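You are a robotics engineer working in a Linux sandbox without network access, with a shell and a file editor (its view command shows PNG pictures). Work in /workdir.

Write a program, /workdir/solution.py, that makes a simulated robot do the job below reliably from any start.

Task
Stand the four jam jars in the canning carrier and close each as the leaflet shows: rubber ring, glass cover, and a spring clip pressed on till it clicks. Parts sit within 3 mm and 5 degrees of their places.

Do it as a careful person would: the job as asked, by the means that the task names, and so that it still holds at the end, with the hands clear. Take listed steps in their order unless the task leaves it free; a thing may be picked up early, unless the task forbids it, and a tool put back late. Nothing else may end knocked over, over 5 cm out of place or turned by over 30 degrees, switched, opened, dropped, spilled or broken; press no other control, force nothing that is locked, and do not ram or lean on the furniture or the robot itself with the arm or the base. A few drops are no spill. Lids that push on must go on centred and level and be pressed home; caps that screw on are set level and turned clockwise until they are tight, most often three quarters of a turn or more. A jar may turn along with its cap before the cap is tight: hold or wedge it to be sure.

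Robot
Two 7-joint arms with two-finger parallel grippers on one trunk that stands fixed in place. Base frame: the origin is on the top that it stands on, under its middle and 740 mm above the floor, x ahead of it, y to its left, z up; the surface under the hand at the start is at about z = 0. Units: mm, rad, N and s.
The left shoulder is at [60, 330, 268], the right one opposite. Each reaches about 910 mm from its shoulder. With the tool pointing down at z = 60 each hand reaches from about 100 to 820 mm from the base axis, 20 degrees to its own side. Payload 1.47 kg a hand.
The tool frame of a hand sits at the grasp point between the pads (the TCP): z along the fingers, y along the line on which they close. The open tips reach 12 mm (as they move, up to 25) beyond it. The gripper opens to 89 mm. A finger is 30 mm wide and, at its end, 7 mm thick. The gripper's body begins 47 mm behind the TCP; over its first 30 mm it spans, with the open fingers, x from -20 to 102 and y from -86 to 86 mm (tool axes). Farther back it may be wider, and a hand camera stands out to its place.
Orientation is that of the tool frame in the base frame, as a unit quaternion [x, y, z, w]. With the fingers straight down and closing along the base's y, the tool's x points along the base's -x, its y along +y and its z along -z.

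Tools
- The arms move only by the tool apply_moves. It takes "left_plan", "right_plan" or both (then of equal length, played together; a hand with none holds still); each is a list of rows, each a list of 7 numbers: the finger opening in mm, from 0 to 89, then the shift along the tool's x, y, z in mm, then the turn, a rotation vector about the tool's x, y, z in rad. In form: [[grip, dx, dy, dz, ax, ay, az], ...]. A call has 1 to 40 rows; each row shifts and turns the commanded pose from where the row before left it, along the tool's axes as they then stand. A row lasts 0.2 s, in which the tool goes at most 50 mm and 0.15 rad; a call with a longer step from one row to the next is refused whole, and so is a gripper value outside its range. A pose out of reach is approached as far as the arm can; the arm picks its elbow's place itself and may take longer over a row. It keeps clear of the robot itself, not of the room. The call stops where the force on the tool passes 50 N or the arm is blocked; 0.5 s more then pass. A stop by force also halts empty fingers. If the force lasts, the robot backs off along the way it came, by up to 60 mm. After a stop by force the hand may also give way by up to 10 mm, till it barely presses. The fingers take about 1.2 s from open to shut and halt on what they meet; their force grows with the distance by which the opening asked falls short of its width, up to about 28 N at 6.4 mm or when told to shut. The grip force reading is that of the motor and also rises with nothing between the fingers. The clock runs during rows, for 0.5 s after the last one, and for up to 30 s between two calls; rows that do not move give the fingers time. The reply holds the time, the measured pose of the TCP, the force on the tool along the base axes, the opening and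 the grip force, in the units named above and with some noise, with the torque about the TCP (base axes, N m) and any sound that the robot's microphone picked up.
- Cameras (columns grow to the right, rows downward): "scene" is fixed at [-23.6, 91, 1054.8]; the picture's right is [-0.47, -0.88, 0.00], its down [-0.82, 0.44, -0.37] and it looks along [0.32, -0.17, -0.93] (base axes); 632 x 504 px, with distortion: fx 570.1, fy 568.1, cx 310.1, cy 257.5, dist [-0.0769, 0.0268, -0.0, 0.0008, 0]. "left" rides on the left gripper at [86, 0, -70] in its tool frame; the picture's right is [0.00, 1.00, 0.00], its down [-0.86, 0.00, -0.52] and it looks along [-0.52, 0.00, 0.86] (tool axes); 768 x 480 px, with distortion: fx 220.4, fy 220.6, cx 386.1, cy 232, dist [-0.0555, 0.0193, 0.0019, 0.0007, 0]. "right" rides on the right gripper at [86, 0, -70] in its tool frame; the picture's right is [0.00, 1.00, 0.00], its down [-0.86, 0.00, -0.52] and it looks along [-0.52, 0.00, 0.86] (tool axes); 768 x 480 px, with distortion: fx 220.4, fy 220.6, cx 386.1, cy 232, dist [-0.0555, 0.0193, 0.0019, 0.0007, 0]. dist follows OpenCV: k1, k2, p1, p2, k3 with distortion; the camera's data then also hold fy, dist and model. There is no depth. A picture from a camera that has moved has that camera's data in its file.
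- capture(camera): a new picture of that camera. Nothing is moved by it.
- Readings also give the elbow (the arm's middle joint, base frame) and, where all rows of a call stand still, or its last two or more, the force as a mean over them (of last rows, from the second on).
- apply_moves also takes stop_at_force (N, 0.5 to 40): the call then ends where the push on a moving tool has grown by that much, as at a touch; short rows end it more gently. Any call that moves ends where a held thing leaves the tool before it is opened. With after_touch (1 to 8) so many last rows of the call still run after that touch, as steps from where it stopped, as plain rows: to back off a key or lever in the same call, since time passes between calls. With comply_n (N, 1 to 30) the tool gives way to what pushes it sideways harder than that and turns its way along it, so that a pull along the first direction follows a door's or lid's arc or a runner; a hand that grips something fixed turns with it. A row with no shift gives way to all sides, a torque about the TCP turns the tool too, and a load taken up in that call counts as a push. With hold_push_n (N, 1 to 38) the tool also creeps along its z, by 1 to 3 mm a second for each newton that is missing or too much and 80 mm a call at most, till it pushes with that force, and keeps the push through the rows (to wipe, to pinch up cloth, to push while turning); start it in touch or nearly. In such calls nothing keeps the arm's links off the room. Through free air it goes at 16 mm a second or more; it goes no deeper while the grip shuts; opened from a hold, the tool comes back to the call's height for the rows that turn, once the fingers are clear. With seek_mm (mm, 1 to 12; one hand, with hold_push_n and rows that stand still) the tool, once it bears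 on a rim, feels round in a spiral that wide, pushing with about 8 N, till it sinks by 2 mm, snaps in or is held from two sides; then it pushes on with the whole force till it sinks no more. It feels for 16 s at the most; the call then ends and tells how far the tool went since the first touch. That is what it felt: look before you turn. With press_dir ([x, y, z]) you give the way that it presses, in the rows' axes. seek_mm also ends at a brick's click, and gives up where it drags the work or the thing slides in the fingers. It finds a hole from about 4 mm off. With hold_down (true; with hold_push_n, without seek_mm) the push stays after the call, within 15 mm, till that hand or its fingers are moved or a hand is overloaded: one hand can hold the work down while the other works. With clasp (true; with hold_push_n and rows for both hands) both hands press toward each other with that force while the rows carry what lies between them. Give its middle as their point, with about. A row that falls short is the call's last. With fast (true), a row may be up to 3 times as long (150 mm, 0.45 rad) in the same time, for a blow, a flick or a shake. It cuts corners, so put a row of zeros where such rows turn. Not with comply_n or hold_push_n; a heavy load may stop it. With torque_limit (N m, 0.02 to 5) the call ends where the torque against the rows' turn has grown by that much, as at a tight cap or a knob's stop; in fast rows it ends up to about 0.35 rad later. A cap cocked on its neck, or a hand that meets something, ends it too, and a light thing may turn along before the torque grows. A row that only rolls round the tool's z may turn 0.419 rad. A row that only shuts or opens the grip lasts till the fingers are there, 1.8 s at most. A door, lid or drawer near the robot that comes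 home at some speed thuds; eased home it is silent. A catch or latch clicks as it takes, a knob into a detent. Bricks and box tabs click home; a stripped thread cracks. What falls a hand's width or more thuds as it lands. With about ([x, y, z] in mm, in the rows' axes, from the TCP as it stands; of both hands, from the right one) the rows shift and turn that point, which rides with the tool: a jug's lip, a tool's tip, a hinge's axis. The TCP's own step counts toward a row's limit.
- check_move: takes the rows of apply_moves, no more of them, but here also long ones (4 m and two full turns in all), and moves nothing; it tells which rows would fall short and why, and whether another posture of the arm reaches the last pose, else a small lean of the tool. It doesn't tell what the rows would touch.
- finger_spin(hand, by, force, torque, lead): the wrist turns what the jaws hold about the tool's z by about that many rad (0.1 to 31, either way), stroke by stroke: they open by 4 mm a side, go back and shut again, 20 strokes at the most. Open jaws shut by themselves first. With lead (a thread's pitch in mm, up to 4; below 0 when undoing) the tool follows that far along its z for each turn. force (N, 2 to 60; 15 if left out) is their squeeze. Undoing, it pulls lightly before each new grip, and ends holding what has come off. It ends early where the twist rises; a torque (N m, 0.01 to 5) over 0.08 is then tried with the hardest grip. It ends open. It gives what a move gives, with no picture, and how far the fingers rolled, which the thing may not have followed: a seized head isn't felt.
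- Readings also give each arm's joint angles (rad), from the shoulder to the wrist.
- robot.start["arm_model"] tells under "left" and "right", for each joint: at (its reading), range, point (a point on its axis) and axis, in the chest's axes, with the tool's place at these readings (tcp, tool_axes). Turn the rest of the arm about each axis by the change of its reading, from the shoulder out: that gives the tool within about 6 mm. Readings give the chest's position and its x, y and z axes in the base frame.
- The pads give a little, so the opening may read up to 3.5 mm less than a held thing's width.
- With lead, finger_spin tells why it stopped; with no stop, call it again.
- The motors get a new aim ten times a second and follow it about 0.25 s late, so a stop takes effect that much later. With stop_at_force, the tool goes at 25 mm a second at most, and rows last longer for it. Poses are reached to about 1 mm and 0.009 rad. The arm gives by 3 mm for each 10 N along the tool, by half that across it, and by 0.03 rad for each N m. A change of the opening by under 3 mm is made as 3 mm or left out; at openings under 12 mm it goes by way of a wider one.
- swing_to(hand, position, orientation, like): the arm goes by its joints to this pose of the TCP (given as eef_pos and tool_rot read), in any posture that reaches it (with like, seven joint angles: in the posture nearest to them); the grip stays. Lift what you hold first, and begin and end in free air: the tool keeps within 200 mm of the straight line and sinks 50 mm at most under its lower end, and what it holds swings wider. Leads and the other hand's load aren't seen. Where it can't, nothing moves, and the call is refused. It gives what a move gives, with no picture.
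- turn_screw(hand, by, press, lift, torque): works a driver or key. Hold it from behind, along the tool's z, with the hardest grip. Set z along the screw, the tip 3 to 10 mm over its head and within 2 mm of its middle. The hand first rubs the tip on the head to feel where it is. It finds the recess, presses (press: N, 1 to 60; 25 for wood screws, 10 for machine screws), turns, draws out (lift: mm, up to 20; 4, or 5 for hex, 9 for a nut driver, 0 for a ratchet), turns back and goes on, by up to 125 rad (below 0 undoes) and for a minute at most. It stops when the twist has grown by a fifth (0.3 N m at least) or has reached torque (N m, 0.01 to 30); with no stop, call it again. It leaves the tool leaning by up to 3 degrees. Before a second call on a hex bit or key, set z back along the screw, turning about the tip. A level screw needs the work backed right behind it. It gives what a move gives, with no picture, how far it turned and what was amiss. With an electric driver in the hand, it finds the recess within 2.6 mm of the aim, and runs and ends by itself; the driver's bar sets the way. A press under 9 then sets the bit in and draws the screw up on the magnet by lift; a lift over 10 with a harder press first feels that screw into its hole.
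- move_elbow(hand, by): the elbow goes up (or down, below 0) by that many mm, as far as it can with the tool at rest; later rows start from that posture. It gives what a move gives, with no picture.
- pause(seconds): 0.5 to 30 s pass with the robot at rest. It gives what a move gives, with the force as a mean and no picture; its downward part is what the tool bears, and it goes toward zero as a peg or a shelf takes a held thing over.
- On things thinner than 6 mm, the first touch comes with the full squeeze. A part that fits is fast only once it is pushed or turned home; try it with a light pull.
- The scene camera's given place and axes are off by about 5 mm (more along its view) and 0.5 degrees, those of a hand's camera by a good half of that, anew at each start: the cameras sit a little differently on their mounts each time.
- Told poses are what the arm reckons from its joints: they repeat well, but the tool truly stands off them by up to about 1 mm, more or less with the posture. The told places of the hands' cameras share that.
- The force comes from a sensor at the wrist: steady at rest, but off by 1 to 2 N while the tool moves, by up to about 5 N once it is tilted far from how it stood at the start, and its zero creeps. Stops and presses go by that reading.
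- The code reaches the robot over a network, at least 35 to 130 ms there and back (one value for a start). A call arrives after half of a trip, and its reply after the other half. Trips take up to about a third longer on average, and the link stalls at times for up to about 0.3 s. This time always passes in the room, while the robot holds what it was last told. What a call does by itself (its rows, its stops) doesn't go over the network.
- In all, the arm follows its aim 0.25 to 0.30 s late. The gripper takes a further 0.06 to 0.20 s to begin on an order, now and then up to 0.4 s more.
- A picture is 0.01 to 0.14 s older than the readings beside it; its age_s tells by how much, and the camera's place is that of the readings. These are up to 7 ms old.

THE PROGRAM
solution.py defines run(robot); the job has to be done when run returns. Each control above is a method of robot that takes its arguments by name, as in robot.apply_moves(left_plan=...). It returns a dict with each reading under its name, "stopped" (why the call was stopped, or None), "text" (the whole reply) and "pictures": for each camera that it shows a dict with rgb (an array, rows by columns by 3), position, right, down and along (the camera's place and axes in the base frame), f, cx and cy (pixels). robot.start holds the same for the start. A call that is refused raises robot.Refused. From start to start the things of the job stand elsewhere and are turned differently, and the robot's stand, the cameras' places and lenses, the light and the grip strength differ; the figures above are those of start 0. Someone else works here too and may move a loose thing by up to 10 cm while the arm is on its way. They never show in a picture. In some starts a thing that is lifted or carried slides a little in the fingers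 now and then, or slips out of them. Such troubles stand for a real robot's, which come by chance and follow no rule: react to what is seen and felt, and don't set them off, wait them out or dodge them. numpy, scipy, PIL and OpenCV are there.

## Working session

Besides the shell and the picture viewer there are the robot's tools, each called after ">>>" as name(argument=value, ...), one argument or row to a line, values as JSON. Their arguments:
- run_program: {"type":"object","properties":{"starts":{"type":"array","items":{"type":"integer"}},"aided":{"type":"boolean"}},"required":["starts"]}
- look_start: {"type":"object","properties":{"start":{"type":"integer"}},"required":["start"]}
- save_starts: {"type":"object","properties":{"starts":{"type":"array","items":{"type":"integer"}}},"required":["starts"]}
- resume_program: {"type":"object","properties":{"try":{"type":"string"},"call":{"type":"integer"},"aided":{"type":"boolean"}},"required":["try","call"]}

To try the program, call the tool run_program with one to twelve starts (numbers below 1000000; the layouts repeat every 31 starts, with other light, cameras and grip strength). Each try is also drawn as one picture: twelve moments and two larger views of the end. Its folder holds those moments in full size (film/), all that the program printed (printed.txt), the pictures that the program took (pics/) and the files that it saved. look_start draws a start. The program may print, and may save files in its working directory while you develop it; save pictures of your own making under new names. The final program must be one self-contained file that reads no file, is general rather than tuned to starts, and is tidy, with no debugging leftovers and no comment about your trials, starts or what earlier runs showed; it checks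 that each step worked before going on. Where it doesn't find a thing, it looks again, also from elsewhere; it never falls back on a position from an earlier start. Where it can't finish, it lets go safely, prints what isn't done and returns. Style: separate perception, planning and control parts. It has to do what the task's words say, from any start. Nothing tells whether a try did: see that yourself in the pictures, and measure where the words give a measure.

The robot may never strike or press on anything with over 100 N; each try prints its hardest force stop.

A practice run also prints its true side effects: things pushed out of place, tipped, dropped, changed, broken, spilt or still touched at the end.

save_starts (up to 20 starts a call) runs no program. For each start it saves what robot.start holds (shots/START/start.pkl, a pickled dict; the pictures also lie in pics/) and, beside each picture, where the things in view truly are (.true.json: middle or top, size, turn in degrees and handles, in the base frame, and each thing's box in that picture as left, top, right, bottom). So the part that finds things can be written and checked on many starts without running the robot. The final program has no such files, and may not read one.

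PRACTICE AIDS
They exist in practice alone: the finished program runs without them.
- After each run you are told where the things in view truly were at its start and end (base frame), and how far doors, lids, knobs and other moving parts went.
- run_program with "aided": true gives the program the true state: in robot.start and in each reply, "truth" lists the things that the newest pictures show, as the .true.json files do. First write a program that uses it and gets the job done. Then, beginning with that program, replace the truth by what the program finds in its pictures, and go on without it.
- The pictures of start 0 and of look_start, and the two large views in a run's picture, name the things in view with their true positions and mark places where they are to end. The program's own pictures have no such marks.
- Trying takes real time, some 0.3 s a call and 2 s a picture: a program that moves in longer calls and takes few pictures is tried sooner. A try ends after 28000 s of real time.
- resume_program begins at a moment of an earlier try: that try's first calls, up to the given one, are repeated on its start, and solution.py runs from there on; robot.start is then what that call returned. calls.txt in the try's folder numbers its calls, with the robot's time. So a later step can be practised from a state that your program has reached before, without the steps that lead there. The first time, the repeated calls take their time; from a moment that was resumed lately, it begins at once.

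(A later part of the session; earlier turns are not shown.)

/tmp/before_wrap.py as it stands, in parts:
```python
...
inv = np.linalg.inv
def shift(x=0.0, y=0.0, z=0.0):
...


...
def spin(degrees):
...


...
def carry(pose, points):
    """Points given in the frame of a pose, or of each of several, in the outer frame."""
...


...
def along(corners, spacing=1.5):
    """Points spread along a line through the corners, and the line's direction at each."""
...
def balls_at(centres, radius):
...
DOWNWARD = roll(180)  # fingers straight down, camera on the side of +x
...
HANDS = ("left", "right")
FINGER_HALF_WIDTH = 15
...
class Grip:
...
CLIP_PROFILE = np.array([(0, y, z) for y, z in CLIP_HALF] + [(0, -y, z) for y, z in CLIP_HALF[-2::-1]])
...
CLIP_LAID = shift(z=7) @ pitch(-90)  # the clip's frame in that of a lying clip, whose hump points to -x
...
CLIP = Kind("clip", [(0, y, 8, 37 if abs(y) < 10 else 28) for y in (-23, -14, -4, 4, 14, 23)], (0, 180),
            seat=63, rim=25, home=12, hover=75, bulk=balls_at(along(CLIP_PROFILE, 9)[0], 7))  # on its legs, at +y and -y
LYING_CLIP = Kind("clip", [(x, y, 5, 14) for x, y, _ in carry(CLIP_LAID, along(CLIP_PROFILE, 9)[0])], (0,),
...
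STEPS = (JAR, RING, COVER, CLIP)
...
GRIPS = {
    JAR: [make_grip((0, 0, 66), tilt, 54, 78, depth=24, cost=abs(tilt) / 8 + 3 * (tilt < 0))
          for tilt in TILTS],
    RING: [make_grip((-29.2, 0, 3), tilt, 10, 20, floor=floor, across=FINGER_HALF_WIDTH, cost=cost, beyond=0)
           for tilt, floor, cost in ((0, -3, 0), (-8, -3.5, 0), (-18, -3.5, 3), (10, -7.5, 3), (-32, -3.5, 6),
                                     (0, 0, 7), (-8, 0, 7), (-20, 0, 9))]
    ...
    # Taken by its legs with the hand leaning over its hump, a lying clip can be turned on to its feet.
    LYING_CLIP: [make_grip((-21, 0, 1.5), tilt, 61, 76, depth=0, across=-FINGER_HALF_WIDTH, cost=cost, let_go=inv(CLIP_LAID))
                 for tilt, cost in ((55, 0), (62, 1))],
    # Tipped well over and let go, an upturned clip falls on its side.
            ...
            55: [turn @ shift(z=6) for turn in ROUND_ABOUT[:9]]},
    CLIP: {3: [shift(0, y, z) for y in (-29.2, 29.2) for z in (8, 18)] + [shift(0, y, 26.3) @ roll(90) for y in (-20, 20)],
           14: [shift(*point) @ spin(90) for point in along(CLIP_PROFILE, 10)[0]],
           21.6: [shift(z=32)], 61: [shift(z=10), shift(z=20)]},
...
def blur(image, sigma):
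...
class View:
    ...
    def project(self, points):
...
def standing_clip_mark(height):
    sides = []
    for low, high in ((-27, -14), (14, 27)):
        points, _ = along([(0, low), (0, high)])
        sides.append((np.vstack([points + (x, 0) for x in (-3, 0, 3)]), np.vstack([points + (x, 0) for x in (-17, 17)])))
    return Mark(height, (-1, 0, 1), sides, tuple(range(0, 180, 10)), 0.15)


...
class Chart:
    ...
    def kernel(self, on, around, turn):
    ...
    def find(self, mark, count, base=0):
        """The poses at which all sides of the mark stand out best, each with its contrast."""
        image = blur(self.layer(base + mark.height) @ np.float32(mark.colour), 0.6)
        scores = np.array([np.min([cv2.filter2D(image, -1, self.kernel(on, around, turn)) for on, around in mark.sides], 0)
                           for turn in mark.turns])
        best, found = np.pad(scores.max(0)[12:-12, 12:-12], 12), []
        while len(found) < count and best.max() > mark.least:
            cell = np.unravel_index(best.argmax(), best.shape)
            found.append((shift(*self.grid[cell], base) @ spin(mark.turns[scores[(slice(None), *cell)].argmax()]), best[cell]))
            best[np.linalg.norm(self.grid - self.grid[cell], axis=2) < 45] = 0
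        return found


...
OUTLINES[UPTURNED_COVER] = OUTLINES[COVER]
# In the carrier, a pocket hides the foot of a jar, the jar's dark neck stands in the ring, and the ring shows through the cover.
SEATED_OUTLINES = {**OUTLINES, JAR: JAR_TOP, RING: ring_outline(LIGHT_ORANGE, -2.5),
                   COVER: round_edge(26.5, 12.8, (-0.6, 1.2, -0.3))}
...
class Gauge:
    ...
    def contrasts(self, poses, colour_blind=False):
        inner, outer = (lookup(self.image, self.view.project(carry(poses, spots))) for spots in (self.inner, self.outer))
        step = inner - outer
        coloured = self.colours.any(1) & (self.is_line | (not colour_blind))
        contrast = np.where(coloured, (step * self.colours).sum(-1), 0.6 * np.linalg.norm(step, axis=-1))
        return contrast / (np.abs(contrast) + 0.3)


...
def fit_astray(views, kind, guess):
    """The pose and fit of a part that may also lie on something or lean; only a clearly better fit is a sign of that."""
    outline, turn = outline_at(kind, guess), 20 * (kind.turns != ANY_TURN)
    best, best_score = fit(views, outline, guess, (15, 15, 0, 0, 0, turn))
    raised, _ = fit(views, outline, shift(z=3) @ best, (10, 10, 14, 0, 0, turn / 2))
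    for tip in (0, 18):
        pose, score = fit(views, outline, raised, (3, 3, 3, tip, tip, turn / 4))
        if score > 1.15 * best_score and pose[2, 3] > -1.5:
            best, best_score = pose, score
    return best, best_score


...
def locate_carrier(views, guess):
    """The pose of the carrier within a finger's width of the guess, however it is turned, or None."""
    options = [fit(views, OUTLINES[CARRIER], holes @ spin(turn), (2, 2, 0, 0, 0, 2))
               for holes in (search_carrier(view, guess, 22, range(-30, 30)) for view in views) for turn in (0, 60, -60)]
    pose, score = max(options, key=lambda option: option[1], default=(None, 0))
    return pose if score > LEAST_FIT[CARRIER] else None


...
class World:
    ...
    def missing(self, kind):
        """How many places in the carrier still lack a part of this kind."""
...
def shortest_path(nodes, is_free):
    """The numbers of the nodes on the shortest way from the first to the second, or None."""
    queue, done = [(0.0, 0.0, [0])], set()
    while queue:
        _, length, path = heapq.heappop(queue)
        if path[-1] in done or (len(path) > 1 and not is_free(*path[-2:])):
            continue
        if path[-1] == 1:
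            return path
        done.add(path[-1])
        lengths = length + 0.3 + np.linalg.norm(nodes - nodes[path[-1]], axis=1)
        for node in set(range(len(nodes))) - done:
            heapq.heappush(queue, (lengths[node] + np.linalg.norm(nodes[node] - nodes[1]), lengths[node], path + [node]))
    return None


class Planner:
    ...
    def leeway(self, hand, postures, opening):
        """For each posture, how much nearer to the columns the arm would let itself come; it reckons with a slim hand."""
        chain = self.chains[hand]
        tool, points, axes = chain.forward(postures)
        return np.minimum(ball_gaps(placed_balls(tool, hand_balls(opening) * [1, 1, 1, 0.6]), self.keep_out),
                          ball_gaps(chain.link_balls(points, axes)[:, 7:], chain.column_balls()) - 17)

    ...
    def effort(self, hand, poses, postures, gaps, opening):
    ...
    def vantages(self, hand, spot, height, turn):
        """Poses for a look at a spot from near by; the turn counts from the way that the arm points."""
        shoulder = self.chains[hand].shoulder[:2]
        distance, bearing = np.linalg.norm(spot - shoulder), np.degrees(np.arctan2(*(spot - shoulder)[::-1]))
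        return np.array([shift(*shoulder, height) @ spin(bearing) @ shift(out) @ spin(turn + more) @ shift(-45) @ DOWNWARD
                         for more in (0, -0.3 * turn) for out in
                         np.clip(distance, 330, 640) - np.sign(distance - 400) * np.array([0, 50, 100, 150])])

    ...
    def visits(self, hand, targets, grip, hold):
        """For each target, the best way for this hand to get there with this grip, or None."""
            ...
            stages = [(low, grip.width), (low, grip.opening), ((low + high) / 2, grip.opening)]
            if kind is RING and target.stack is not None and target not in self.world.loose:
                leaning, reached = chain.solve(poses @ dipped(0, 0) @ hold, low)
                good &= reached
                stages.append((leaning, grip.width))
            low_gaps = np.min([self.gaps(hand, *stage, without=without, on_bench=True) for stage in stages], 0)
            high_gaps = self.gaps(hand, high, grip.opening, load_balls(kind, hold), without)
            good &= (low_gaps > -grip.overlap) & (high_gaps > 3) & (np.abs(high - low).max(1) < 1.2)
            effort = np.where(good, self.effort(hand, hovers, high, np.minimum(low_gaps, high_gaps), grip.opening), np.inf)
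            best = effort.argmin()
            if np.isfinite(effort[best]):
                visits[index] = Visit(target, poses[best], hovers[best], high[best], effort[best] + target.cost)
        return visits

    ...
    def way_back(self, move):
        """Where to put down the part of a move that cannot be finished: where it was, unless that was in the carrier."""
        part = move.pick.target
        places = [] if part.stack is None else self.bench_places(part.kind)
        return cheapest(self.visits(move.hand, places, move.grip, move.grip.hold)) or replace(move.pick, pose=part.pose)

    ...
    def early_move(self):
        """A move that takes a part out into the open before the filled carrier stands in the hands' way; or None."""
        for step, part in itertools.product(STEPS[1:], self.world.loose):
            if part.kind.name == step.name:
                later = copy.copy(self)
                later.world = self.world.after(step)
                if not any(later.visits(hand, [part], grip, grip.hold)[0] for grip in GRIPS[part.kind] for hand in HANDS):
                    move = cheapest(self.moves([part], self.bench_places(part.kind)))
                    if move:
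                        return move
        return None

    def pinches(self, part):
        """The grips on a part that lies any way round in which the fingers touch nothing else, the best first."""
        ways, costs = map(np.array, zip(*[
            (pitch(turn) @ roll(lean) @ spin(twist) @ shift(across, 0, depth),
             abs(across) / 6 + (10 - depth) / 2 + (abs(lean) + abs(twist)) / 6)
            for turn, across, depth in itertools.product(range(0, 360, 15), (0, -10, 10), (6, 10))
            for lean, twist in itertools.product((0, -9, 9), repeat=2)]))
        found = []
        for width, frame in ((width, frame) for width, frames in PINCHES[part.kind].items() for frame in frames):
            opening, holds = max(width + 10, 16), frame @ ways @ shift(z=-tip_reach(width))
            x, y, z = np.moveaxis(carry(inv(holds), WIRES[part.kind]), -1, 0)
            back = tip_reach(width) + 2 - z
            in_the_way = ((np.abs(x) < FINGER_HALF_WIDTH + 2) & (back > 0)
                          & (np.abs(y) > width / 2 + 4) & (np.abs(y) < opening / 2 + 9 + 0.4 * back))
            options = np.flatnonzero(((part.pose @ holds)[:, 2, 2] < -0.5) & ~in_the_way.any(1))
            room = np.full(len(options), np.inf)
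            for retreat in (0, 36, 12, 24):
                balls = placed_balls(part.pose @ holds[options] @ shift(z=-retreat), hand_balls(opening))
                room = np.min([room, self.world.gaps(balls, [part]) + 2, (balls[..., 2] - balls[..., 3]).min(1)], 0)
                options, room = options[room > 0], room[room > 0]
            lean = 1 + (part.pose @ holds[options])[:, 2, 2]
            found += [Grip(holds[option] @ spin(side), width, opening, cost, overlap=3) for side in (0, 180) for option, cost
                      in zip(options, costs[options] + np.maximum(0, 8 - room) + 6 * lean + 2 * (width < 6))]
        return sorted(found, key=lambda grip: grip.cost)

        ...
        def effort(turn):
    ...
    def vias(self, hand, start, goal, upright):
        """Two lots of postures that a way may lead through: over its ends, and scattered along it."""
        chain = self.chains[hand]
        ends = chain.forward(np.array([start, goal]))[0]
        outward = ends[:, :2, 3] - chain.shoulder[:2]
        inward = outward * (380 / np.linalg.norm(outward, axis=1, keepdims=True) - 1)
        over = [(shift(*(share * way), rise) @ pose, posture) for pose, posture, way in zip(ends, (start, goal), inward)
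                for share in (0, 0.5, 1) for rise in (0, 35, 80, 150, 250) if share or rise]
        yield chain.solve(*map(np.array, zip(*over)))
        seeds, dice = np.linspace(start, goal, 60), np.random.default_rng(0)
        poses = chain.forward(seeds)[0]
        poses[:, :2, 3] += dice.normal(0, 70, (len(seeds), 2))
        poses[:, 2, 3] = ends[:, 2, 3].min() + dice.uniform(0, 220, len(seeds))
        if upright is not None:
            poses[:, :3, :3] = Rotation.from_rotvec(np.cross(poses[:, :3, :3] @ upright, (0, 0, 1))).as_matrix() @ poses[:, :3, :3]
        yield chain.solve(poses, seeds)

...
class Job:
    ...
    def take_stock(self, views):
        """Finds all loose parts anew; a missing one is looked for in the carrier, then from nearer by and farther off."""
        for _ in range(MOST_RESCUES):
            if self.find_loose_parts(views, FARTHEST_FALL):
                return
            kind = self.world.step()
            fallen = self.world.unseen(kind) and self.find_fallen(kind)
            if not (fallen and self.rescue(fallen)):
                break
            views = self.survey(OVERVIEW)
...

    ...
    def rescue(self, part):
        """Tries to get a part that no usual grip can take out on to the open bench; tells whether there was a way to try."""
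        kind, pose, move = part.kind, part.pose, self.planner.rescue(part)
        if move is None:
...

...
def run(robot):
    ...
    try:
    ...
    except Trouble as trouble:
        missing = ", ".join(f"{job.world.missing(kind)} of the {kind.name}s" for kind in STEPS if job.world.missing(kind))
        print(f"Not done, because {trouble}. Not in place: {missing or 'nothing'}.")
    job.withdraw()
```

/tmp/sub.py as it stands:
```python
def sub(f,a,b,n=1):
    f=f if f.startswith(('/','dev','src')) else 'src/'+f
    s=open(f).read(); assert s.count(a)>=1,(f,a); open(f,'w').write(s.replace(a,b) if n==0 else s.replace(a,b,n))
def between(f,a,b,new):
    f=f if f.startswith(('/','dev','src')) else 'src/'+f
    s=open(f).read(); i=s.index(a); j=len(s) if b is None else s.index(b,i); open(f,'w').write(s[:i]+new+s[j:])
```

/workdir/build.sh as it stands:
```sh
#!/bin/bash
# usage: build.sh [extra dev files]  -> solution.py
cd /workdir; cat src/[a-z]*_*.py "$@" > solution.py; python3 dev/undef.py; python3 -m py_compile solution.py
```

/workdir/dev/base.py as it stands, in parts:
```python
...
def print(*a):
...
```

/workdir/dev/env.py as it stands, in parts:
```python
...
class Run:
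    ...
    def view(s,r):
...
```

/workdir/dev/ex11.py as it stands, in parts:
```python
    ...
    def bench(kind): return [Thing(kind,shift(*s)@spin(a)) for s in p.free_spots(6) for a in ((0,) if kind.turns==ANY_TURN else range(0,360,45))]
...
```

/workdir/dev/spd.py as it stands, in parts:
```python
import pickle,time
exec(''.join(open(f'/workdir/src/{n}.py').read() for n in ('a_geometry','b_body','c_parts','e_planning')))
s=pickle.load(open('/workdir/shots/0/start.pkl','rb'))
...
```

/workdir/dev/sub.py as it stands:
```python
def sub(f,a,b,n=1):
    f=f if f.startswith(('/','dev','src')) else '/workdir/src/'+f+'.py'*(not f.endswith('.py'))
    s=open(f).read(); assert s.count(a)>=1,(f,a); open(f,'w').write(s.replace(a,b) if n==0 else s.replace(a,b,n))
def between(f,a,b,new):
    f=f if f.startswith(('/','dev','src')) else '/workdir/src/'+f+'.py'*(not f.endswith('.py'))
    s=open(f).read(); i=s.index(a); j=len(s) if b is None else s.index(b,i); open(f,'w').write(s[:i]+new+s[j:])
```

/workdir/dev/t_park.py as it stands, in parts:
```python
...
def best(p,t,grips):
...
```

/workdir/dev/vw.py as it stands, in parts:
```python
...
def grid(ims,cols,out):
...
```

```bash
cd /workdir; cat src/b_body.py src/d1_views.py src/d4_room.py src/d6_strays.py
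```

```text
# ======================================================================================
# The robot's body: kinematics and shape
# ======================================================================================

HANDS = ("left", "right")
FINGER_HALF_WIDTH = 15
WRIST_BEHIND = 247
# The camera pole between the arms, as balls (x, y, z, radius): clamp, plate and rod.
POLE = np.array([(x, y, 22, 22) for x, y, _ in circle(29, 0, 10)] + [(0, 0, 55, 40), (-85, 0, 95, 35)]
                + [(x, y, 89, 14) for x in range(-58, 63, 20) for y in (-12, 12)]
                + [(-5 - 0.22 * min(z - 100, 650), 0, z, 26) for z in range(110, 1000, 30)], float)


def other(hand):
    return HANDS[1 - HANDS.index(hand)]


def tip_reach(opening):
    """How far the fingertips stand beyond the TCP; they swing forward as they shut."""
    return np.sqrt(55 ** 2 - (opening / 2 - 8.9) ** 2) - 29.8


def hand_balls(opening):
    """Balls (x, y, z, radius) in the tool's frame that fill fingers, gripper and camera."""
    finger = [(12, 3.5, 3.5, 3.5), (11, 4.5, 11, 4.5), (10, 5.5, 21, 5.5), (8, 8, 34, 8),
              (3, 16, 48, 13), (0, 25, 62, 16), (0, 27, 78, 17)]
    balls = [(x, side * (opening / 2 + out), tip_reach(opening) - back, radius)
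             for side in (-1, 1) for half, out, back, radius in finger for x in sorted({-half, 0, half})]
    body = [(0, -25, -78, 30), (0, 25, -78, 30), (0, -18, -115, 38), (0, 18, -115, 38), (0, 0, -160, 44),
            (0, 0, -200, 48), (0, 0, -245, 52), (-40, 0, -85, 18)]
    camera = [(94, -10, -74, 15), (94, 10, -74, 15), (77, -10, -84, 15), (77, 10, -84, 15), (55, 0, -105, 20)]
    return np.array(balls + body + camera)


class Chain:
    """Kinematics of one arm; every method works on many postures at once."""

    def __init__(self, start, hand):
        model, chest = start["arm_model"][hand], np.array(start["chest position"])
        self.rest, self.limits = np.array(model["at"]), np.array(model["range"])
        self.points = np.array(model["point"]) + chest
        self.axes = np.array(model["axis"]) / np.linalg.norm(model["axis"], axis=1)[:, None]
        self.tool = rigid(model["tcp"] + chest, Rotation.from_matrix(np.transpose(model["tool_axes"])))
        self.shoulder = self.points[0]
        self.sense = np.sign(self.axes[0, 2])

    def forward(self, postures):
        """The tool's poses, and a point on each joint's axis and the axis itself."""
        pose = np.tile(np.eye(4), (len(postures), 1, 1))
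        points, axes = [], []
        for joint, (point, axis) in enumerate(zip(self.points, self.axes)):
            points.append(pose[:, :3, :3] @ point + pose[:, :3, 3])
            axes.append(pose[:, :3, :3] @ axis)
            step = np.tile(np.eye(4), (len(postures), 1, 1))
            step[:, :3, :3] = Rotation.from_rotvec(np.outer(postures[:, joint] - self.rest[joint], axis)).as_matrix()
            step[:, :3, 3] = point - step[:, :3, :3] @ point
            pose = pose @ step
        return pose @ self.tool, np.stack(points, 1), np.stack(axes, 1)

    def seeds(self, poses):
        """Elbow-up postures that point at the poses."""
        wrist = poses[:, :2, 3] - WRIST_BEHIND * poses[:, :2, 2] - self.shoulder[:2]
        postures = np.tile([0, 0.2, 0, 2.0, 0, np.pi - 2.2, 0], (len(poses), 1))
        postures[:, 0] = self.sense * np.arctan2(wrist[:, 1], wrist[:, 0])
        rest = np.swapaxes(self.forward(postures)[0], 1, 2) @ poses
        postures[:, 6] = self.sense * np.arctan2(rest[:, 1, 0] - rest[:, 0, 1], rest[:, 0, 0] + rest[:, 1, 1])
        return postures

    def solve(self, poses, seeds=None):
        """Postures near the seeds that reach the poses, and which of them do so well inside the limits."""
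        postures = self.seeds(poses) if seeds is None else seeds.copy()
        mobility = np.array([1, 1, 0.1, 1, 0.6, 1, 1])
        searching = np.arange(len(poses))
        for _ in range(40):
            tool, points, axes = self.forward(postures[searching])
            goal = poses[searching]
            twist = Rotation.from_matrix(goal[:, :3, :3] @ np.swapaxes(tool[:, :3, :3], 1, 2)).as_rotvec()
            error = np.c_[goal[:, :3, 3] - tool[:, :3, 3], 200 * twist]
            jacobian = np.concatenate([np.cross(axes, tool[:, None, :3, 3] - points), 200 * axes], 2)
            weighted = jacobian * mobility[:, None]
            damped = np.swapaxes(jacobian, 1, 2) @ weighted + 25 * np.eye(6)
            step = (weighted @ np.linalg.solve(damped, error[..., None]))[..., 0]
            postures[searching] += step * 0.4 / np.maximum(np.abs(step).max(1, keepdims=True), 0.4)
            postures[:, 3] = np.clip(postures[:, 3], 0.65, self.limits[3, 1] - 0.07)
            searching = searching[np.abs(error).max(1) > 0.2]
            if not len(searching):
                break
        postures = (postures + np.pi) % (2 * np.pi) - np.pi
        good = ((postures > self.limits[:, 0] + 0.06) & (postures < self.limits[:, 1] - 0.06)).all(1)
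        good[searching] = False
        return postures, good

    def link_balls(self, points, axes):
        """Balls that fill the upper arm and the forearm, whose motors sit to one side of the joints."""
        shoulder, bend, elbow, wrist = (points[:, joint] for joint in (0, 2, 3, 4))
        aside = axes * self.sense
        upper, fore = bend - shoulder, wrist - elbow
        centres = ([shoulder + t * upper + out * aside[:, 1] for t, out in ((0, 72), (0.3, 76), (0.45, 15), (0.65, 0))]
                   + [(shoulder + 0.7 * upper + elbow) / 2, elbow, elbow - 58 * aside[:, 3]]
                   + [wrist - back * aside[:, 4] for back in (0, 60, 120, 180)]
                   + [elbow + 0.25 * fore - 55 * aside[:, 3], wrist - 220 * aside[:, 4] - 15 * aside[:, 3]]
                   + [wrist - back * aside[:, 4] - 45 * aside[:, 5] for back in (0, 70)])
        return np.concatenate([np.stack(centres, 1), np.full((len(points), len(centres), 1), 57)], 2)

    def column_balls(self):
        """Balls that fill the column under the shoulder."""
        x, y, top = self.shoulder
        return np.array([[x, y, z, 54] for z in np.arange(20, top - 40, 20)] + [[x, y, 0, 66], [x, y, top, 62]])

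    def keep_out(self):
        """Balls round the column that the robot lets no hand into."""
        x, y, top = self.shoulder
        return np.array([[x, y, z, np.interp(z, (60, 120, 240, top), (83, 73, 72, 66))] for z in np.arange(20, top, 15)])

# ======================================================================================
# Perception
# ======================================================================================

def told_pose(picture):
    axes = np.transpose([picture["right"], picture["down"], picture["along"]])
    return rigid(picture["position"], Rotation.from_matrix(axes))


def blur(image, sigma):
    return cv2.GaussianBlur(image, (0, 0), sigma)


def lookup(image, pixels):
    """An image's values at pixels given as an array of (column, row)."""
    flat = np.asarray(pixels, np.float32).reshape(-1, 2)
    padded = np.resize(flat, (len(flat) // 1024 + 1, 1024, 2))
    values = cv2.remap(image, padded, None, cv2.INTER_LINEAR, borderMode=cv2.BORDER_REPLICATE)
    return values.reshape(-1, *image.shape[2:])[:len(flat)].reshape(np.shape(pixels)[:-1] + image.shape[2:])


class HandCamera:
    """A hand's camera: its lens, where it is told to sit, and the correction found for that."""
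    COARSE = 3

    def __init__(self, picture, tool):
        self.mount = inv(tool) @ told_pose(picture)
        self.correction = np.eye(4)
        self.bench_colour = None
        self.focus = np.array([picture["f"], picture.get("fy", picture["f"])])
        self.middle = np.array([picture["cx"], picture["cy"]])
        self.distortion = np.array(picture.get("dist", np.zeros(5)), float)
        self.size = np.array(picture["rgb"].shape[1::-1])
        pixels = np.stack(np.meshgrid(*(np.arange(0.0, side, self.COARSE) for side in self.size)), -1)
        self.coarse_rays = self.rays(pixels.reshape(-1, 2)).reshape(*pixels.shape[:2], 3).astype(np.float32)

    def rays(self, pixels):
        flat = cv2.undistortPoints(((pixels - self.middle) / self.focus)[:, None], np.eye(3), self.distortion)[:, 0]
        rays = np.c_[flat, np.ones(len(flat))]
        return rays / np.linalg.norm(rays, axis=1, keepdims=True)

    def pixels(self, points):
        """Where points given in the camera's frame appear."""
        x, y = np.moveaxis(np.clip(points[..., :2] / np.maximum(points[..., 2:], 1), -3, 3), -1, 0)
        k1, k2, p1, p2, k3 = self.distortion
        r2 = x * x + y * y
        scale = 1 + r2 * (k1 + r2 * (k2 + r2 * k3))
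        bent = np.stack([x * scale + 2 * p1 * x * y + p2 * (r2 + 2 * x * x),
                         y * scale + 2 * p2 * x * y + p1 * (r2 + 2 * y * y)], -1)
        return bent * self.focus + self.middle


class View:
    """A picture, with the balls of the robot that stand in its way."""

    def __init__(self, picture, camera, in_the_way):
        self.camera, self.told = camera, told_pose(picture)
        self.log = np.log(picture["rgb"].astype(np.float32) + 6)
        self.brightness = self.log.mean(2)
        self.free_depth = self._depth_of(in_the_way)

    def _depth_of(self, balls):
        centres, radii = carry(inv(self.pose), balls[:, :3]).astype(np.float32), (1.1 * balls[:, 3] + 1).astype(np.float32)
        depth = np.full(self.camera.coarse_rays.shape[:2], 1e4, np.float32)
        for centre, radius in zip(centres, radii):
            if centre @ centre > 45 ** 2:
                along = self.camera.coarse_rays @ centre
                np.minimum(depth, along, out=depth, where=(along > 0) & (centre @ centre - along ** 2 < radius ** 2))
        return depth

    def past(self, balls):
        """The same view with these balls in its way as well."""
        view = copy.copy(self)
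        view.free_depth = np.minimum(self.free_depth, self._depth_of(balls))
        return view

    def covered_by(self, balls):
        """The pixels in which these balls would show."""
        return cv2.resize(self._depth_of(balls), tuple(self.camera.size), interpolation=cv2.INTER_NEAREST) < 1e4

    @property
    def pose(self):
        return self.told @ self.camera.correction

    @property
    def tool(self):
        return self.told @ inv(self.camera.mount)

    def project(self, points):
        pose = self.pose
        return self.camera.pixels((points - pose[:3, 3]) @ pose[:3, :3])

    def sees(self, points):
        pixels = self.project(points)
        inside = ((pixels > 3) & (pixels < self.camera.size - 4)).all(-1)
        return inside & (np.linalg.norm(points - self.pose[:3, 3], axis=-1)
                         < lookup(self.free_depth, pixels / self.camera.COARSE))


# ---- the carrier, whose pattern of holes also serves to calibrate the hands' cameras

HOLES = np.vstack([circle(94.5 * (0.16 * ring - 0.04 - 0.02 * (ring == 6)), 5.8, 6 * ring) for ring in range(1, 7)])


def dot_image(view):
    return blur(view.brightness, 3) - blur(view.brightness, 1.3)


def dots(view):
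    """The middles of small dark spots."""
    image = dot_image(view)
    rows, columns = np.nonzero(((image == cv2.dilate(image, np.ones((5, 5)))) & (image > 0.04))[1:-1, 1:-1])
    rows, columns = rows + 1, columns + 1
    peak = image[rows, columns]

    def offset(before, after):
        return 0.5 * (before - after) / (before + after - 2 * peak - 1e-9)

    return np.c_[columns + offset(image[rows, columns - 1], image[rows, columns + 1]),
                 rows + offset(image[rows - 1, columns], image[rows + 1, columns])]


def open_holes(view, carrier):
    """Those holes of the carrier that no pocket's wall hides."""
    holes, eye = carry(carrier, HOLES), carry(inv(carrier), view.pose[None, :3, 3])[0]
    rises = np.linspace(0, POCKET_RIM - 5, 8)[:, None, None] / (eye[2] - HOLES[:, 2:])
    sight = (HOLES + rises * (eye - HOLES))[..., None, :2]
    from_wall = np.abs(np.linalg.norm(sight - POCKETS, axis=-1) - POCKET_RADIUS)
    return HOLES[(from_wall > 5).all((0, 2)) & view.sees(holes)]


def search_carrier(view, guess, reach, turns):
    """The pose near the guess at which most holes fall on dark spots."""
    side = np.arange(-100.0 - reach, 101 + reach)
    points = np.stack(np.broadcast_arrays(side[None], side[:, None], HOLES[0, 2]), -1) + guess[:3, 3]
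    spots = np.zeros(view.brightness.shape, np.float32)
    spots[tuple(np.round(dots(view)).astype(int).T[::-1])] = 1
    evidence = np.minimum(lookup(blur(spots, 1.5), view.project(points)), 0.05)
    best, count = (-1, None), 2 * reach + 1
    for turn in heading(guess) + np.asarray(turns):
        corners = np.round(carry(spin(turn), HOLES)[:, :2]).astype(int) + 100
        votes = sum(evidence[y:y + count, x:x + count] for x, y in corners)
        y, x = np.unravel_index(votes.argmax(), votes.shape)
        if votes[y, x] > best[0]:
            best = votes[y, x], shift(x - reach, y - reach) @ shift(*guess[:3, 3]) @ spin(turn)
    return best[1]


def match_holes(view, carrier, gate):
    """Holes of the carrier, and the dark spots in the picture that they go with."""
    holes, spots = open_holes(view, carrier), dots(view)
    distances, nearest = cKDTree(spots).query(view.project(carry(carrier, holes)))
    return holes[distances < gate], spots[nearest[distances < gate]]


def calibrate(views, guess):
    """Corrects the place of the camera that took the views; gives the carrier's pose, or None."""
    found = [search_carrier(view, guess, 22, range(60)) for view in views]
    counts = [len(match_holes(view, pose, 2.2)[0]) for view, pose in zip(views, found)]
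    start = found[int(np.argmax(counts))]
    usable = [(view, pose @ spin(60 * round((heading(start) - heading(pose)) / 60)))
              for view, pose, count in zip(views, found, counts)
              if count > 18 and abs(wrap(heading(pose) - heading(start), 60)) < 4]
    if len(usable) < 2:
        return None
    views, matches = [view for view, _ in usable], [match_holes(view, pose, 2.2) for view, pose in usable]

    def apply(values):
        views[0].camera.correction = rigid(values[:3], Rotation.from_rotvec(values[3:6], degrees=True))
        return start @ shift(*values[6:8]) @ spin(values[8])

    def errors(values):
        carrier = apply(values)
        misses = [(view.project(carry(carrier, holes)) - spots).ravel() for view, (holes, spots) in zip(views, matches)]
        return np.concatenate(misses + [values[:6] * [0.1, 0.1, 0.1, 1, 1, 1]])

    def share_found(values):
        carrier = apply(values)
        return min(len(match_holes(view, carrier, 1.2)[0]) / (len(open_holes(view, carrier)) + 1) for view in views)

    values = np.zeros(9)
    for gate in (1.5, 1.0, 1.0):
        values = least_squares(errors, values, loss="soft_l1", f_scale=0.4).x
        # The holes repeat every 60 degrees, but the pockets that hide some of them do not.
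        values = max((values + np.r_[np.zeros(8), turn] for turn in (0, 60, -60)), key=share_found)
        matches = [match_holes(view, apply(values), gate) for view in views]
    return apply(values) if share_found(values) > 0.45 else None


# ---- the room: what the arms have to keep away from besides the parts

class Fence:
    """Until the room has been seen, the arms keep to about the width that they take up at rest."""

    def __init__(self, resting_balls):
        y, radius = resting_balls[:, 1], resting_balls[:, 3]
        self.left, self.right = max(492, (y + radius).max() + 40), min(-492, (y - radius).min() - 40)

    def gaps(self, balls):
        return np.minimum(self.left - balls[..., 1], balls[..., 1] - self.right) - balls[..., 3]


class Backdrop:
    """The leaflet that leans at the back of the bench, and the wall behind it."""
    LEAN, HALF_WIDTH, TOP, WALL = np.radians(28.5), 210, 265, 262

    def __init__(self, foot):
        self.foot = foot  # the middle of the leaflet's lower edge, with x toward the wall

    def gaps(self, balls):
        x, y, z = np.moveaxis(carry(inv(self.foot), balls[..., :3]), -1, 0)
        before = z * np.sin(self.LEAN) - x * np.cos(self.LEAN)
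        leaflet = np.max([before, np.abs(y) - self.HALF_WIDTH, z - self.TOP], 0)
        return np.minimum(leaflet, self.WALL - x) - balls[..., 3]


def keypoints(view):
    """The camera's place, and the ray and the description of each striking spot in the view."""
    image = np.clip(128 + 150 * (view.brightness - blur(view.brightness, 12)), 0, 255).astype(np.uint8)
    open_view = cv2.resize((view.free_depth > 5000).astype(np.uint8), image.shape[::-1])
    spots, looks = cv2.SIFT_create(1200, contrastThreshold=0.03).detectAndCompute(image, open_view)
    rays = view.camera.rays(np.array([spot.pt for spot in spots])) @ view.pose[:3, :3].T
    return view.pose[:3, 3], rays, looks / np.linalg.norm(looks, axis=1, keepdims=True)


def stereo_points(views):
    """Points in space at which two views show the same spot."""
    points = []
    for (eye, rays, looks), (eye_2, rays_2, looks_2) in itertools.combinations(map(keypoints, views), 2):
        unlike = 1 - looks @ looks_2.T
        partner, least = unlike.argmin(1), np.sort(unlike, 1)[:, :2]
        sure = (least[:, 0] < 0.8 * least[:, 1]) & (unlike.argmin(0)[partner] == np.arange(len(partner)))
        rays, rays_2, base = rays[sure], rays_2[partner[sure]], eye_2 - eye
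        across = np.cross(rays, rays_2)
        sine = np.linalg.norm(across, axis=1) + 1e-6
        depth = (np.cross(base, rays_2) * across).sum(1) / sine ** 2
        meet = (sine > 0.14) & (depth > 100) & (depth < 1000) & (np.abs(across @ base) < 10 * sine)
        points.append((eye + depth[:, None] * rays)[meet])
    return np.vstack(points)


def find_backdrop(views):
    """Finds the leaflet as the leaning plane that holds the most points; None if there is none."""
    points = stereo_points(views)
    points = points[(points[:, 2] > 25) & (points[:, 2] < Backdrop.TOP)]
    best = np.zeros((0, 3)), 0
    for turn in range(-180, 180):
        local = carry(spin(-turn), points)
        local[:, 0] -= local[:, 2] * np.tan(Backdrop.LEAN)
        crowd = ndimage.gaussian_filter1d(np.histogram(local[:, 0], np.arange(0, 1200))[0].astype(float), 6)
        on_plane = local[np.abs(local[:, 0] - crowd.argmax()) < 8]
        if len(on_plane) > len(best[0]):
            best = on_plane, turn
    on_plane, turn = best
    if len(on_plane) < 40:
        return None
    foot = spin(turn) @ shift(np.median(on_plane[:, 0]), np.percentile(on_plane[:, 1], [3, 97]).mean())
    upward, half = np.array([np.sin(Backdrop.LEAN), 0, np.cos(Backdrop.LEAN)]), np.array([0, Backdrop.HALF_WIDTH, 0])
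    border = straight_edges([half + 200 * upward, half, -half, 200 * upward - half], ANY_COLOUR, 10,
                            np.cross(upward, (0, 1, 0)))
    return Backdrop(fit(views, border, foot, (24, 60, 0, 0, 0, 4))[0])


# ---- finding a part that has fallen among other things and may lie any way round

WIRES = {
    RING: np.vstack([circle(27.3, 1.5, 30), circle(21.2, 1.5, 24)]),
    COVER: np.vstack([circle(27.5, 0.5, 30), circle(27.5, 11.5, 30)]),
    CLIP: np.vstack([along(CLIP_PROFILE, 4)[0] + (x, 0, 0) for x in (-7, 7)]
                    + [CLIP_PROFILE[[0, 3, 4, 5, 7, 8, 9, 12]] + (x, 0, 0) for x in (-3, 3)]),
}
HUES = {RING: (1.25, -0.62, -0.62), COVER: (-6, 12, -6)}  # scaled so that the part exceeds the bench by 1 or more


def edge_image(view, kind, known):
    """How much each pixel speaks for an edge of the part on its ray, or against it; known parts count for nothing."""
    if kind in HUES:
        likeness = np.clip(2 * blur((view.log - view.camera.bench_colour) @ np.float32(HUES[kind]), 0.7) - 0.5, 0, 1)
        likeness = blur(cv2.morphologyEx(likeness, cv2.MORPH_CLOSE, np.ones((3, 3))), 1.2)
        image = np.interp(likeness, (0, 0.5, 1), (-0.6, 1, 0.3)).astype(np.float32)
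    else:
        without_holes = cv2.morphologyEx(blur(view.brightness, 0.7), cv2.MORPH_CLOSE, cv2.getStructuringElement(cv2.MORPH_ELLIPSE, (7, 7)))
        slope = np.hypot(*np.gradient(without_holes))
        edges = blur(slope / (slope + 0.03), 1)
        image = 2 * (edges - blur(edges, 6))
    return np.where(view.covered_by(known), np.minimum(image, 0), image)


class EdgeCloud:
    """For the open space round a spot, how much the views agree that there is an edge."""
    STEP = 2.0

    def __init__(self, views, images, spot, gaps):
        self.low = np.r_[spot - 140, -10]
        self.grid = self.low + self.STEP * np.stack(np.indices((141, 141, 76), np.float32), -1)
        total, count = np.zeros((2, *self.grid.shape[:3]), np.float32)
        for view, image in zip(views, images):
            seen = view.sees(self.grid)
            total += seen * lookup(image, view.project(self.grid))
            count += seen
        room = np.array([gaps(balls_at(layer.reshape(-1, 3), 0)[:, None]) for layer in self.grid])
        room = np.minimum(room.reshape(count.shape), self.grid[..., 2] + 1)
        self.evidence = np.minimum(total / (count + 1), np.interp(room, (-6, -1, 1), (-1, 0, 1))).astype(np.float32)

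    def search(self, wire):
        """The pose in which the wire lies best on the edges, and how well it does."""
        dice = np.random.default_rng(0)

        def judge(poses, evidence):
            cells = np.moveaxis((carry(poses, wire) - self.low) / self.STEP, -1, 0)
            return ndimage.map_coordinates(evidence, cells, order=1, cval=-0.3).mean(-1)

        coarse = ndimage.gaussian_filter(ndimage.maximum_filter(self.evidence, 3), 0.8)
        anchors = self.grid.reshape(-1, 3)[dice.choice(np.argsort(self.evidence, None)[-6000:], 150000)]
        poses = np.tile(np.eye(4), (len(anchors), 1, 1))
        poses[:, :3, :3] = Rotation.from_quat(dice.normal(size=(len(anchors), 4))).as_matrix()
        poses[:, :3, 3] = anchors - (poses[:, :3, :3] @ dice.choice(wire, len(anchors))[..., None])[..., 0]
        for keep, stride, evidence in ((1500, 3, coarse), (300, 1.5, coarse), (100, 1, self.evidence), (10, 0.4, self.evidence)):
            poses = poses[np.argsort(judge(poses, evidence))[-keep:]]
            for _ in range(8):
                steps = stride * dice.normal(size=(keep * 12, 6)) * [1, 1, 1, 2, 2, 2] * (np.arange(keep * 12) % 12 > 0)[:, None]
                tries = poses[:, None] @ nudges(steps).reshape(keep, 12, 4, 4)
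                scores = judge(tries, evidence)
                poses = tries[np.arange(keep), scores.argmax(1)]
        return poses[scores.max(1).argmax()], scores.max()


def find_stray(views, kind, world):
    """A part that lies in or by the carrier and is not among the known ones, or None."""
    known = np.vstack([NO_BALLS] + [placed_balls(part.pose, part.kind.bulk) for part in world.things()
                                    if part.kind.name == kind.name])
    cloud = EdgeCloud(views, [edge_image(view, kind, known) for view in views], world.carrier.middle, world.gaps)
    pose, score = cloud.search(WIRES[kind])
    return Thing(kind, pose) if score > 0.165 else None
```

```bash
cd /workdir; python3 - <<'EOF'
exec(open('/workdir/dev/sub.py').read())
sub('b_body','''        return np.array([[x, y, z, np.interp(z, (60, 120, 240, top), (83, 73, 72, 66))] for z in np.arange(20, top, 15)])''',
'''        return np.array([[x, y, z, np.interp(z, (60, 120, 240, top), (83, 73, 72, 66))]
                         for z in np.arange(20, top, 15)])''')
sub('c_parts','''bulk=balls_at(along(CLIP_PROFILE, 9)[0], 7))  # on its legs, at +y and -y''','''bulk=balls_at(along(CLIP_PROFILE, 9)[0], 7))  # its legs are at +y, -y''')
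sub('c_parts','''across=-FINGER_HALF_WIDTH, cost=cost, let_go=inv(CLIP_LAID))
                 for tilt''','''across=-FINGER_HALF_WIDTH, cost=cost,
                           let_go=inv(CLIP_LAID)) for tilt''')
sub('c_parts','''for z in (8, 18)] + [shift(0, y, 26.3)''','''for z in (8, 18)]
           + [shift(0, y, 26.3)''')
sub('d1_views','''        centres, radii = carry(inv(self.pose), balls[:, :3]).astype(np.float32), (1.1 * balls[:, 3] + 1).astype(np.float32)
''','''        centres = carry(inv(self.pose), balls[:, :3]).astype(np.float32)
        radii = (1.1 * balls[:, 3] + 1).astype(np.float32)
''')
sub('d2_detect','''        sides.append((np.vstack([points + (x, 0) for x in (-3, 0, 3)]), np.vstack(''','''        sides.append((np.vstack([points + (x, 0) for x in (-3, 0, 3)]),
                      np.vstack(''')
sub('d2_detect','''        scores = np.array([np.min([cv2.filter2D(image, -1, self.kernel(on, around, turn)) for on, around in mark.sides], 0)
                           for turn in mark.turns])''','''        scores = np.array([np.min([cv2.filter2D(image, -1, self.kernel(on, around, turn))
                                   for on, around in mark.sides], 0) for turn in mark.turns])''')
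sub('d2_detect','''            found.append((shift(*self.grid[cell], base) @ spin(mark.turns[scores[(slice(None), *cell)].argmax()]), best[cell]))
''','''            turn = mark.turns[scores[:, cell[0], cell[1]].argmax()]
            found.append((shift(*self.grid[cell], base) @ spin(turn), best[cell]))
''')
sub('d3_outline','''# In the carrier, a pocket hides the foot of a jar, the jar's dark neck stands in the ring, and the ring shows through the cover.''',
'''# In the carrier, a pocket hides the foot of a jar, the jar's dark neck stands in the ring, and the ring shows through
# the cover.''')
sub('d3_outline','''self.view.project(carry(poses, spots))) for spots in (self.inner, self.outer))''','''self.view.project(carry(poses, spots)))
                        for spots in (self.inner, self.outer))''')
sub('d5_things','''"""The pose and fit of a part that may also lie on something or lean; only a clearly better fit is a sign of that."""''',
'''"""The pose and fit of a part that may also lie on something or lean, if that fits clearly better."""''')
sub('d5_things','''for view in views) for turn in (0, 60, -60)]''','''for view in views)
               for turn in (0, 60, -60)]''')
sub('d6_strays','''        without_holes = cv2.morphologyEx(blur(view.brightness, 0.7), cv2.MORPH_CLOSE, cv2.getStructuringElement(cv2.MORPH_ELLIPSE, (7, 7)))''',
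'''        without_holes = cv2.morphologyEx(blur(view.brightness, 0.7), cv2.MORPH_CLOSE,
                                         cv2.getStructuringElement(cv2.MORPH_ELLIPSE, (7, 7)))''')
sub('d6_strays','''(300, 1.5, coarse), (100, 1,''','''(300, 1.5, coarse),
                                       (100, 1,''')
sub('d6_strays','''                steps = stride * dice.normal(size=(keep * 12, 6)) * [1, 1, 1, 2, 2, 2] * (np.arange(keep * 12) % 12 > 0)[:, None]
''','''                steps = stride * dice.normal(size=(keep * 12, 6)) * [1, 1, 1, 2, 2, 2]
                steps[::12] = 0
''')
sub('e_planning','''            heapq.heappush(queue, (lengths[node] + np.linalg.norm(nodes[node] - nodes[1]), lengths[node], path + [node]))
''','''            estimate = lengths[node] + np.linalg.norm(nodes[node] - nodes[1])
            heapq.heappush(queue, (estimate, lengths[node], path + [node]))
''')
sub('e_planning','''"""For each posture, how much nearer to the columns the arm would let itself come; it reckons with a slim hand."""''',
'''"""For each posture, how much nearer to the columns the arm, which reckons with a slim hand, would go."""''')
sub('e_planning','''@ spin(turn + more) @ shift(-45) @ DOWNWARD
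                         for more in (0, -0.3 * turn) for out in
''','''@ spin(turn + more)
                         @ shift(-45) @ DOWNWARD for more in (0, -0.3 * turn) for out in
''')
sub('e_planning','''            effort = np.where(good, self.effort(hand, hovers, high, np.minimum(low_gaps, high_gaps), grip.opening), np.inf)
''','''            effort = self.effort(hand, hovers, high, np.minimum(low_gaps, high_gaps), grip.opening)
            effort[~good] = np.inf
''')
sub('e_planning','''"""Where to put down the part of a move that cannot be finished: where it was, unless that was in the carrier."""''',
'''"""Where to put down the part of a move that cannot be finished: where it was, if that was on the bench."""''')
sub('e_planning','''                if not any(later.visits(hand, [part], grip, grip.hold)[0] for grip in GRIPS[part.kind] for hand in HANDS):''',
'''                if not any(later.visits(hand, [part], grip, grip.hold)[0]
                           for grip in GRIPS[part.kind] for hand in HANDS):''')
sub('e_planning','''            found += [Grip(holds[option] @ spin(side), width, opening, cost, overlap=3) for side in (0, 180) for option, cost
                      in zip(options, costs[options] + np.maximum(0, 8 - room) + 6 * lean + 2 * (width < 6))]
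''','''            totals = costs[options] + np.maximum(0, 8 - room) + 6 * lean + 2 * (width < 6)
            found += [Grip(holds[option] @ spin(side), width, opening, cost, overlap=3)
                      for side in (0, 180) for option, cost in zip(options, totals)]
''')
sub('e_planning','''            poses[:, :3, :3] = Rotation.from_rotvec(np.cross(poses[:, :3, :3] @ upright, (0, 0, 1))).as_matrix() @ poses[:, :3, :3]
''','''            levelling = Rotation.from_rotvec(np.cross(poses[:, :3, :3] @ upright, (0, 0, 1)))
            poses[:, :3, :3] = levelling.as_matrix() @ poses[:, :3, :3]
''')
sub('g_job','''"""Finds all loose parts anew; a missing one is looked for in the carrier, then from nearer by and farther off."""''',
'''"""Finds all loose parts anew; a missing one is looked for in the carrier, then from other places."""''')
sub('g_job','''"""Tries to get a part that no usual grip can take out on to the open bench; tells whether there was a way to try."""''',
'''"""Tries to get a part that no usual grip can take on to the open bench; tells whether there was a way."""''')
sub('g_job','''        missing = ", ".join(f"{job.world.missing(kind)} of the {kind.name}s" for kind in STEPS if job.world.missing(kind))
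''','''        missing = ", ".join(f"{job.world.missing(kind)} of the {kind.name}s"
                            for kind in STEPS if job.world.missing(kind))
''')
EOF
./build.sh; python3 dev/lint.py; grep -n '.\{121,\}' solution.py; python3 - <<'EOF'
import ast,difflib
a=ast.unparse(ast.parse(open('/tmp/before_wrap.py').read())).split('\n'); b=ast.unparse(ast.parse(open('/workdir/solution.py').read())).split('\n')
for l in difflib.unified_diff(a,b,n=0,lineterm=''):
    if not l.startswith('@@'): print(l[:170])
EOF
wc -l solution.py; head -30 solution.py
```

```text
unused run
--- 
+++ 
-        centres, radii = (carry(inv(self.pose), balls[:, :3]).astype(np.float32), (1.1 * balls[:, 3] + 1).astype(np.float32))
+        centres = carry(inv(self.pose), balls[:, :3]).astype(np.float32)
+        radii = (1.1 * balls[:, 3] + 1).astype(np.float32)
-            found.append((shift(*self.grid[cell], base) @ spin(mark.turns[scores[slice(None), *cell].argmax()]), best[cell]))
+            turn = mark.turns[scores[:, cell[0], cell[1]].argmax()]
+            found.append((shift(*self.grid[cell], base) @ spin(turn), best[cell]))
-    """The pose and fit of a part that may also lie on something or lean; only a clearly better fit is a sign of that."""
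+    """The pose and fit of a part that may also lie on something or lean, if that fits clearly better."""
-                steps = stride * dice.normal(size=(keep * 12, 6)) * [1, 1, 1, 2, 2, 2] * (np.arange(keep * 12) % 12 > 0)[:, None]
+                steps = stride * dice.normal(size=(keep * 12, 6)) * [1, 1, 1, 2, 2, 2]
+                steps[::12] = 0
-            heapq.heappush(queue, (lengths[node] + np.linalg.norm(nodes[node] - nodes[1]), lengths[node], path + [node]))
+            estimate = lengths[node] + np.linalg.norm(nodes[node] - nodes[1])
+            heapq.heappush(queue, (estimate, lengths[node], path + [node]))
-        """For each posture, how much nearer to the columns the arm would let itself come; it reckons with a slim hand."""
+        """For each posture, how much nearer to the columns the arm, which reckons with a slim hand, would go."""
-            effort = np.where(good, self.effort(hand, hovers, high, np.minimum(low_gaps, high_gaps), grip.opening), np.inf)
+            effort = self.effort(hand, hovers, high, np.minimum(low_gaps, high_gaps), grip.opening)
+            effort[~good] = np.inf
-        """Where to put down the part of a move that cannot be finished: where it was, unless that was in the carrier."""
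+        """Where to put down the part of a move that cannot be finished: where it was, if that was on the bench."""
-            found += [Grip(holds[option] @ spin(side), width, opening, cost, overlap=3) for side in (0, 180) for option, cost in zip(options, costs[options] + np.maximum
+            totals = costs[options] + np.maximum(0, 8 - room) + 6 * lean + 2 * (width < 6)
+            found += [Grip(holds[option] @ spin(side), width, opening, cost, overlap=3) for side in (0, 180) for option, cost in zip(options, totals)]
-            poses[:, :3, :3] = Rotation.from_rotvec(np.cross(poses[:, :3, :3] @ upright, (0, 0, 1))).as_matrix() @ poses[:, :3, :3]
+            levelling = Rotation.from_rotvec(np.cross(poses[:, :3, :3] @ upright, (0, 0, 1)))
+            poses[:, :3, :3] = levelling.as_matrix() @ poses[:, :3, :3]
-        """Finds all loose parts anew; a missing one is looked for in the carrier, then from nearer by and farther off."""
+        """Finds all loose parts anew; a missing one is looked for in the carrier, then from other places."""
-        """Tries to get a part that no usual grip can take out on to the open bench; tells whether there was a way to try."""
+        """Tries to get a part that no usual grip can take on to the open bench; tells whether there was a way."""
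2303 solution.py
"""Stand four jam jars in the canning carrier and close each with ring, cover and clip.

The file has five parts: geometry, the robot's body, perception, planning and control.
Lengths are in mm; angles are in degrees, except for those of the joints.
"""
import contextlib
import copy
import functools
import heapq
import itertools
from dataclasses import dataclass, field, replace

import cv2
import numpy as np
from scipy import ndimage
from scipy.optimize import least_squares
from scipy.spatial import ConvexHull, cKDTree
from scipy.spatial.transform import Rotation

# ======================================================================================
# Geometry: poses are 4 x 4 matrices; a part's frame lies in the middle of its underside
# ======================================================================================

inv = np.linalg.inv


def shift(x=0.0, y=0.0, z=0.0):
    pose = np.eye(4)
    pose[:3, 3] = x, y, z
    return pose
```

```bash
cd /workdir; df -h /workdir /tmp | cat; du -sh runs; du -sh runs/0[23][0-9]_* 2>/dev/null | sort -h | tail -5; cat dev/score.py | head -60; rm -rf /tmp/src_032; cp -r src /tmp/src_032
```

```text
Filesystem      Size  Used Avail Use% Mounted on
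/dev/vda        252G  3.7G   78G   5% /
/dev/vda        252G  3.7G   78G   5% /
2.0G	runs
115M	runs/029_start161
151M	runs/031_start172
194M	runs/029_start159
200M	runs/029_start157
343M	runs/031_start170
"score.py PAT: offsets at the last capture that shows the parts (aided runs)"
import sys,glob,pickle,numpy as np
def wrap(a,p): return (a+p/2)%p-p/2
for d in sorted(glob.glob('/workdir/runs/'+sys.argv[1])):
    try: R=pickle.load(open(d+'/rec.pkl','rb'))
    except Exception: continue
    T=R[-1]['truth'] or []
    C=[t for t in T if 'carrier' in t['name']]
    if not C: continue
    c=np.array(C[0]['centre'][:2]); a=np.radians(C[0]['yaw']); Rm=np.array([[np.cos(a),-np.sin(a)],[np.sin(a),np.cos(a)]])
    out={}
    for t in T:
        p=Rm.T@(np.array(t['centre'][:2])-c)
        if t is C[0] or np.abs(p).max()>70 or t['centre'][2]<40: continue
        q=p-42.7*np.sign(p); n=t['name'].split()[-1]
        if n=='ring': q[1]-=4.5*np.sign(q[1])
        out.setdefault(n,[]).append('%.1f'%np.hypot(*q)+('/%d'%wrap(t['yaw']-C[0]['yaw'],180) if n in('ring','clip') else '')+('t%d'%t['tilt'] if t['tilt'] else ''))
    print(d.split('/')[-1],'  '.join(k+' '+' '.join(v) for k,v in out.items()))
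```

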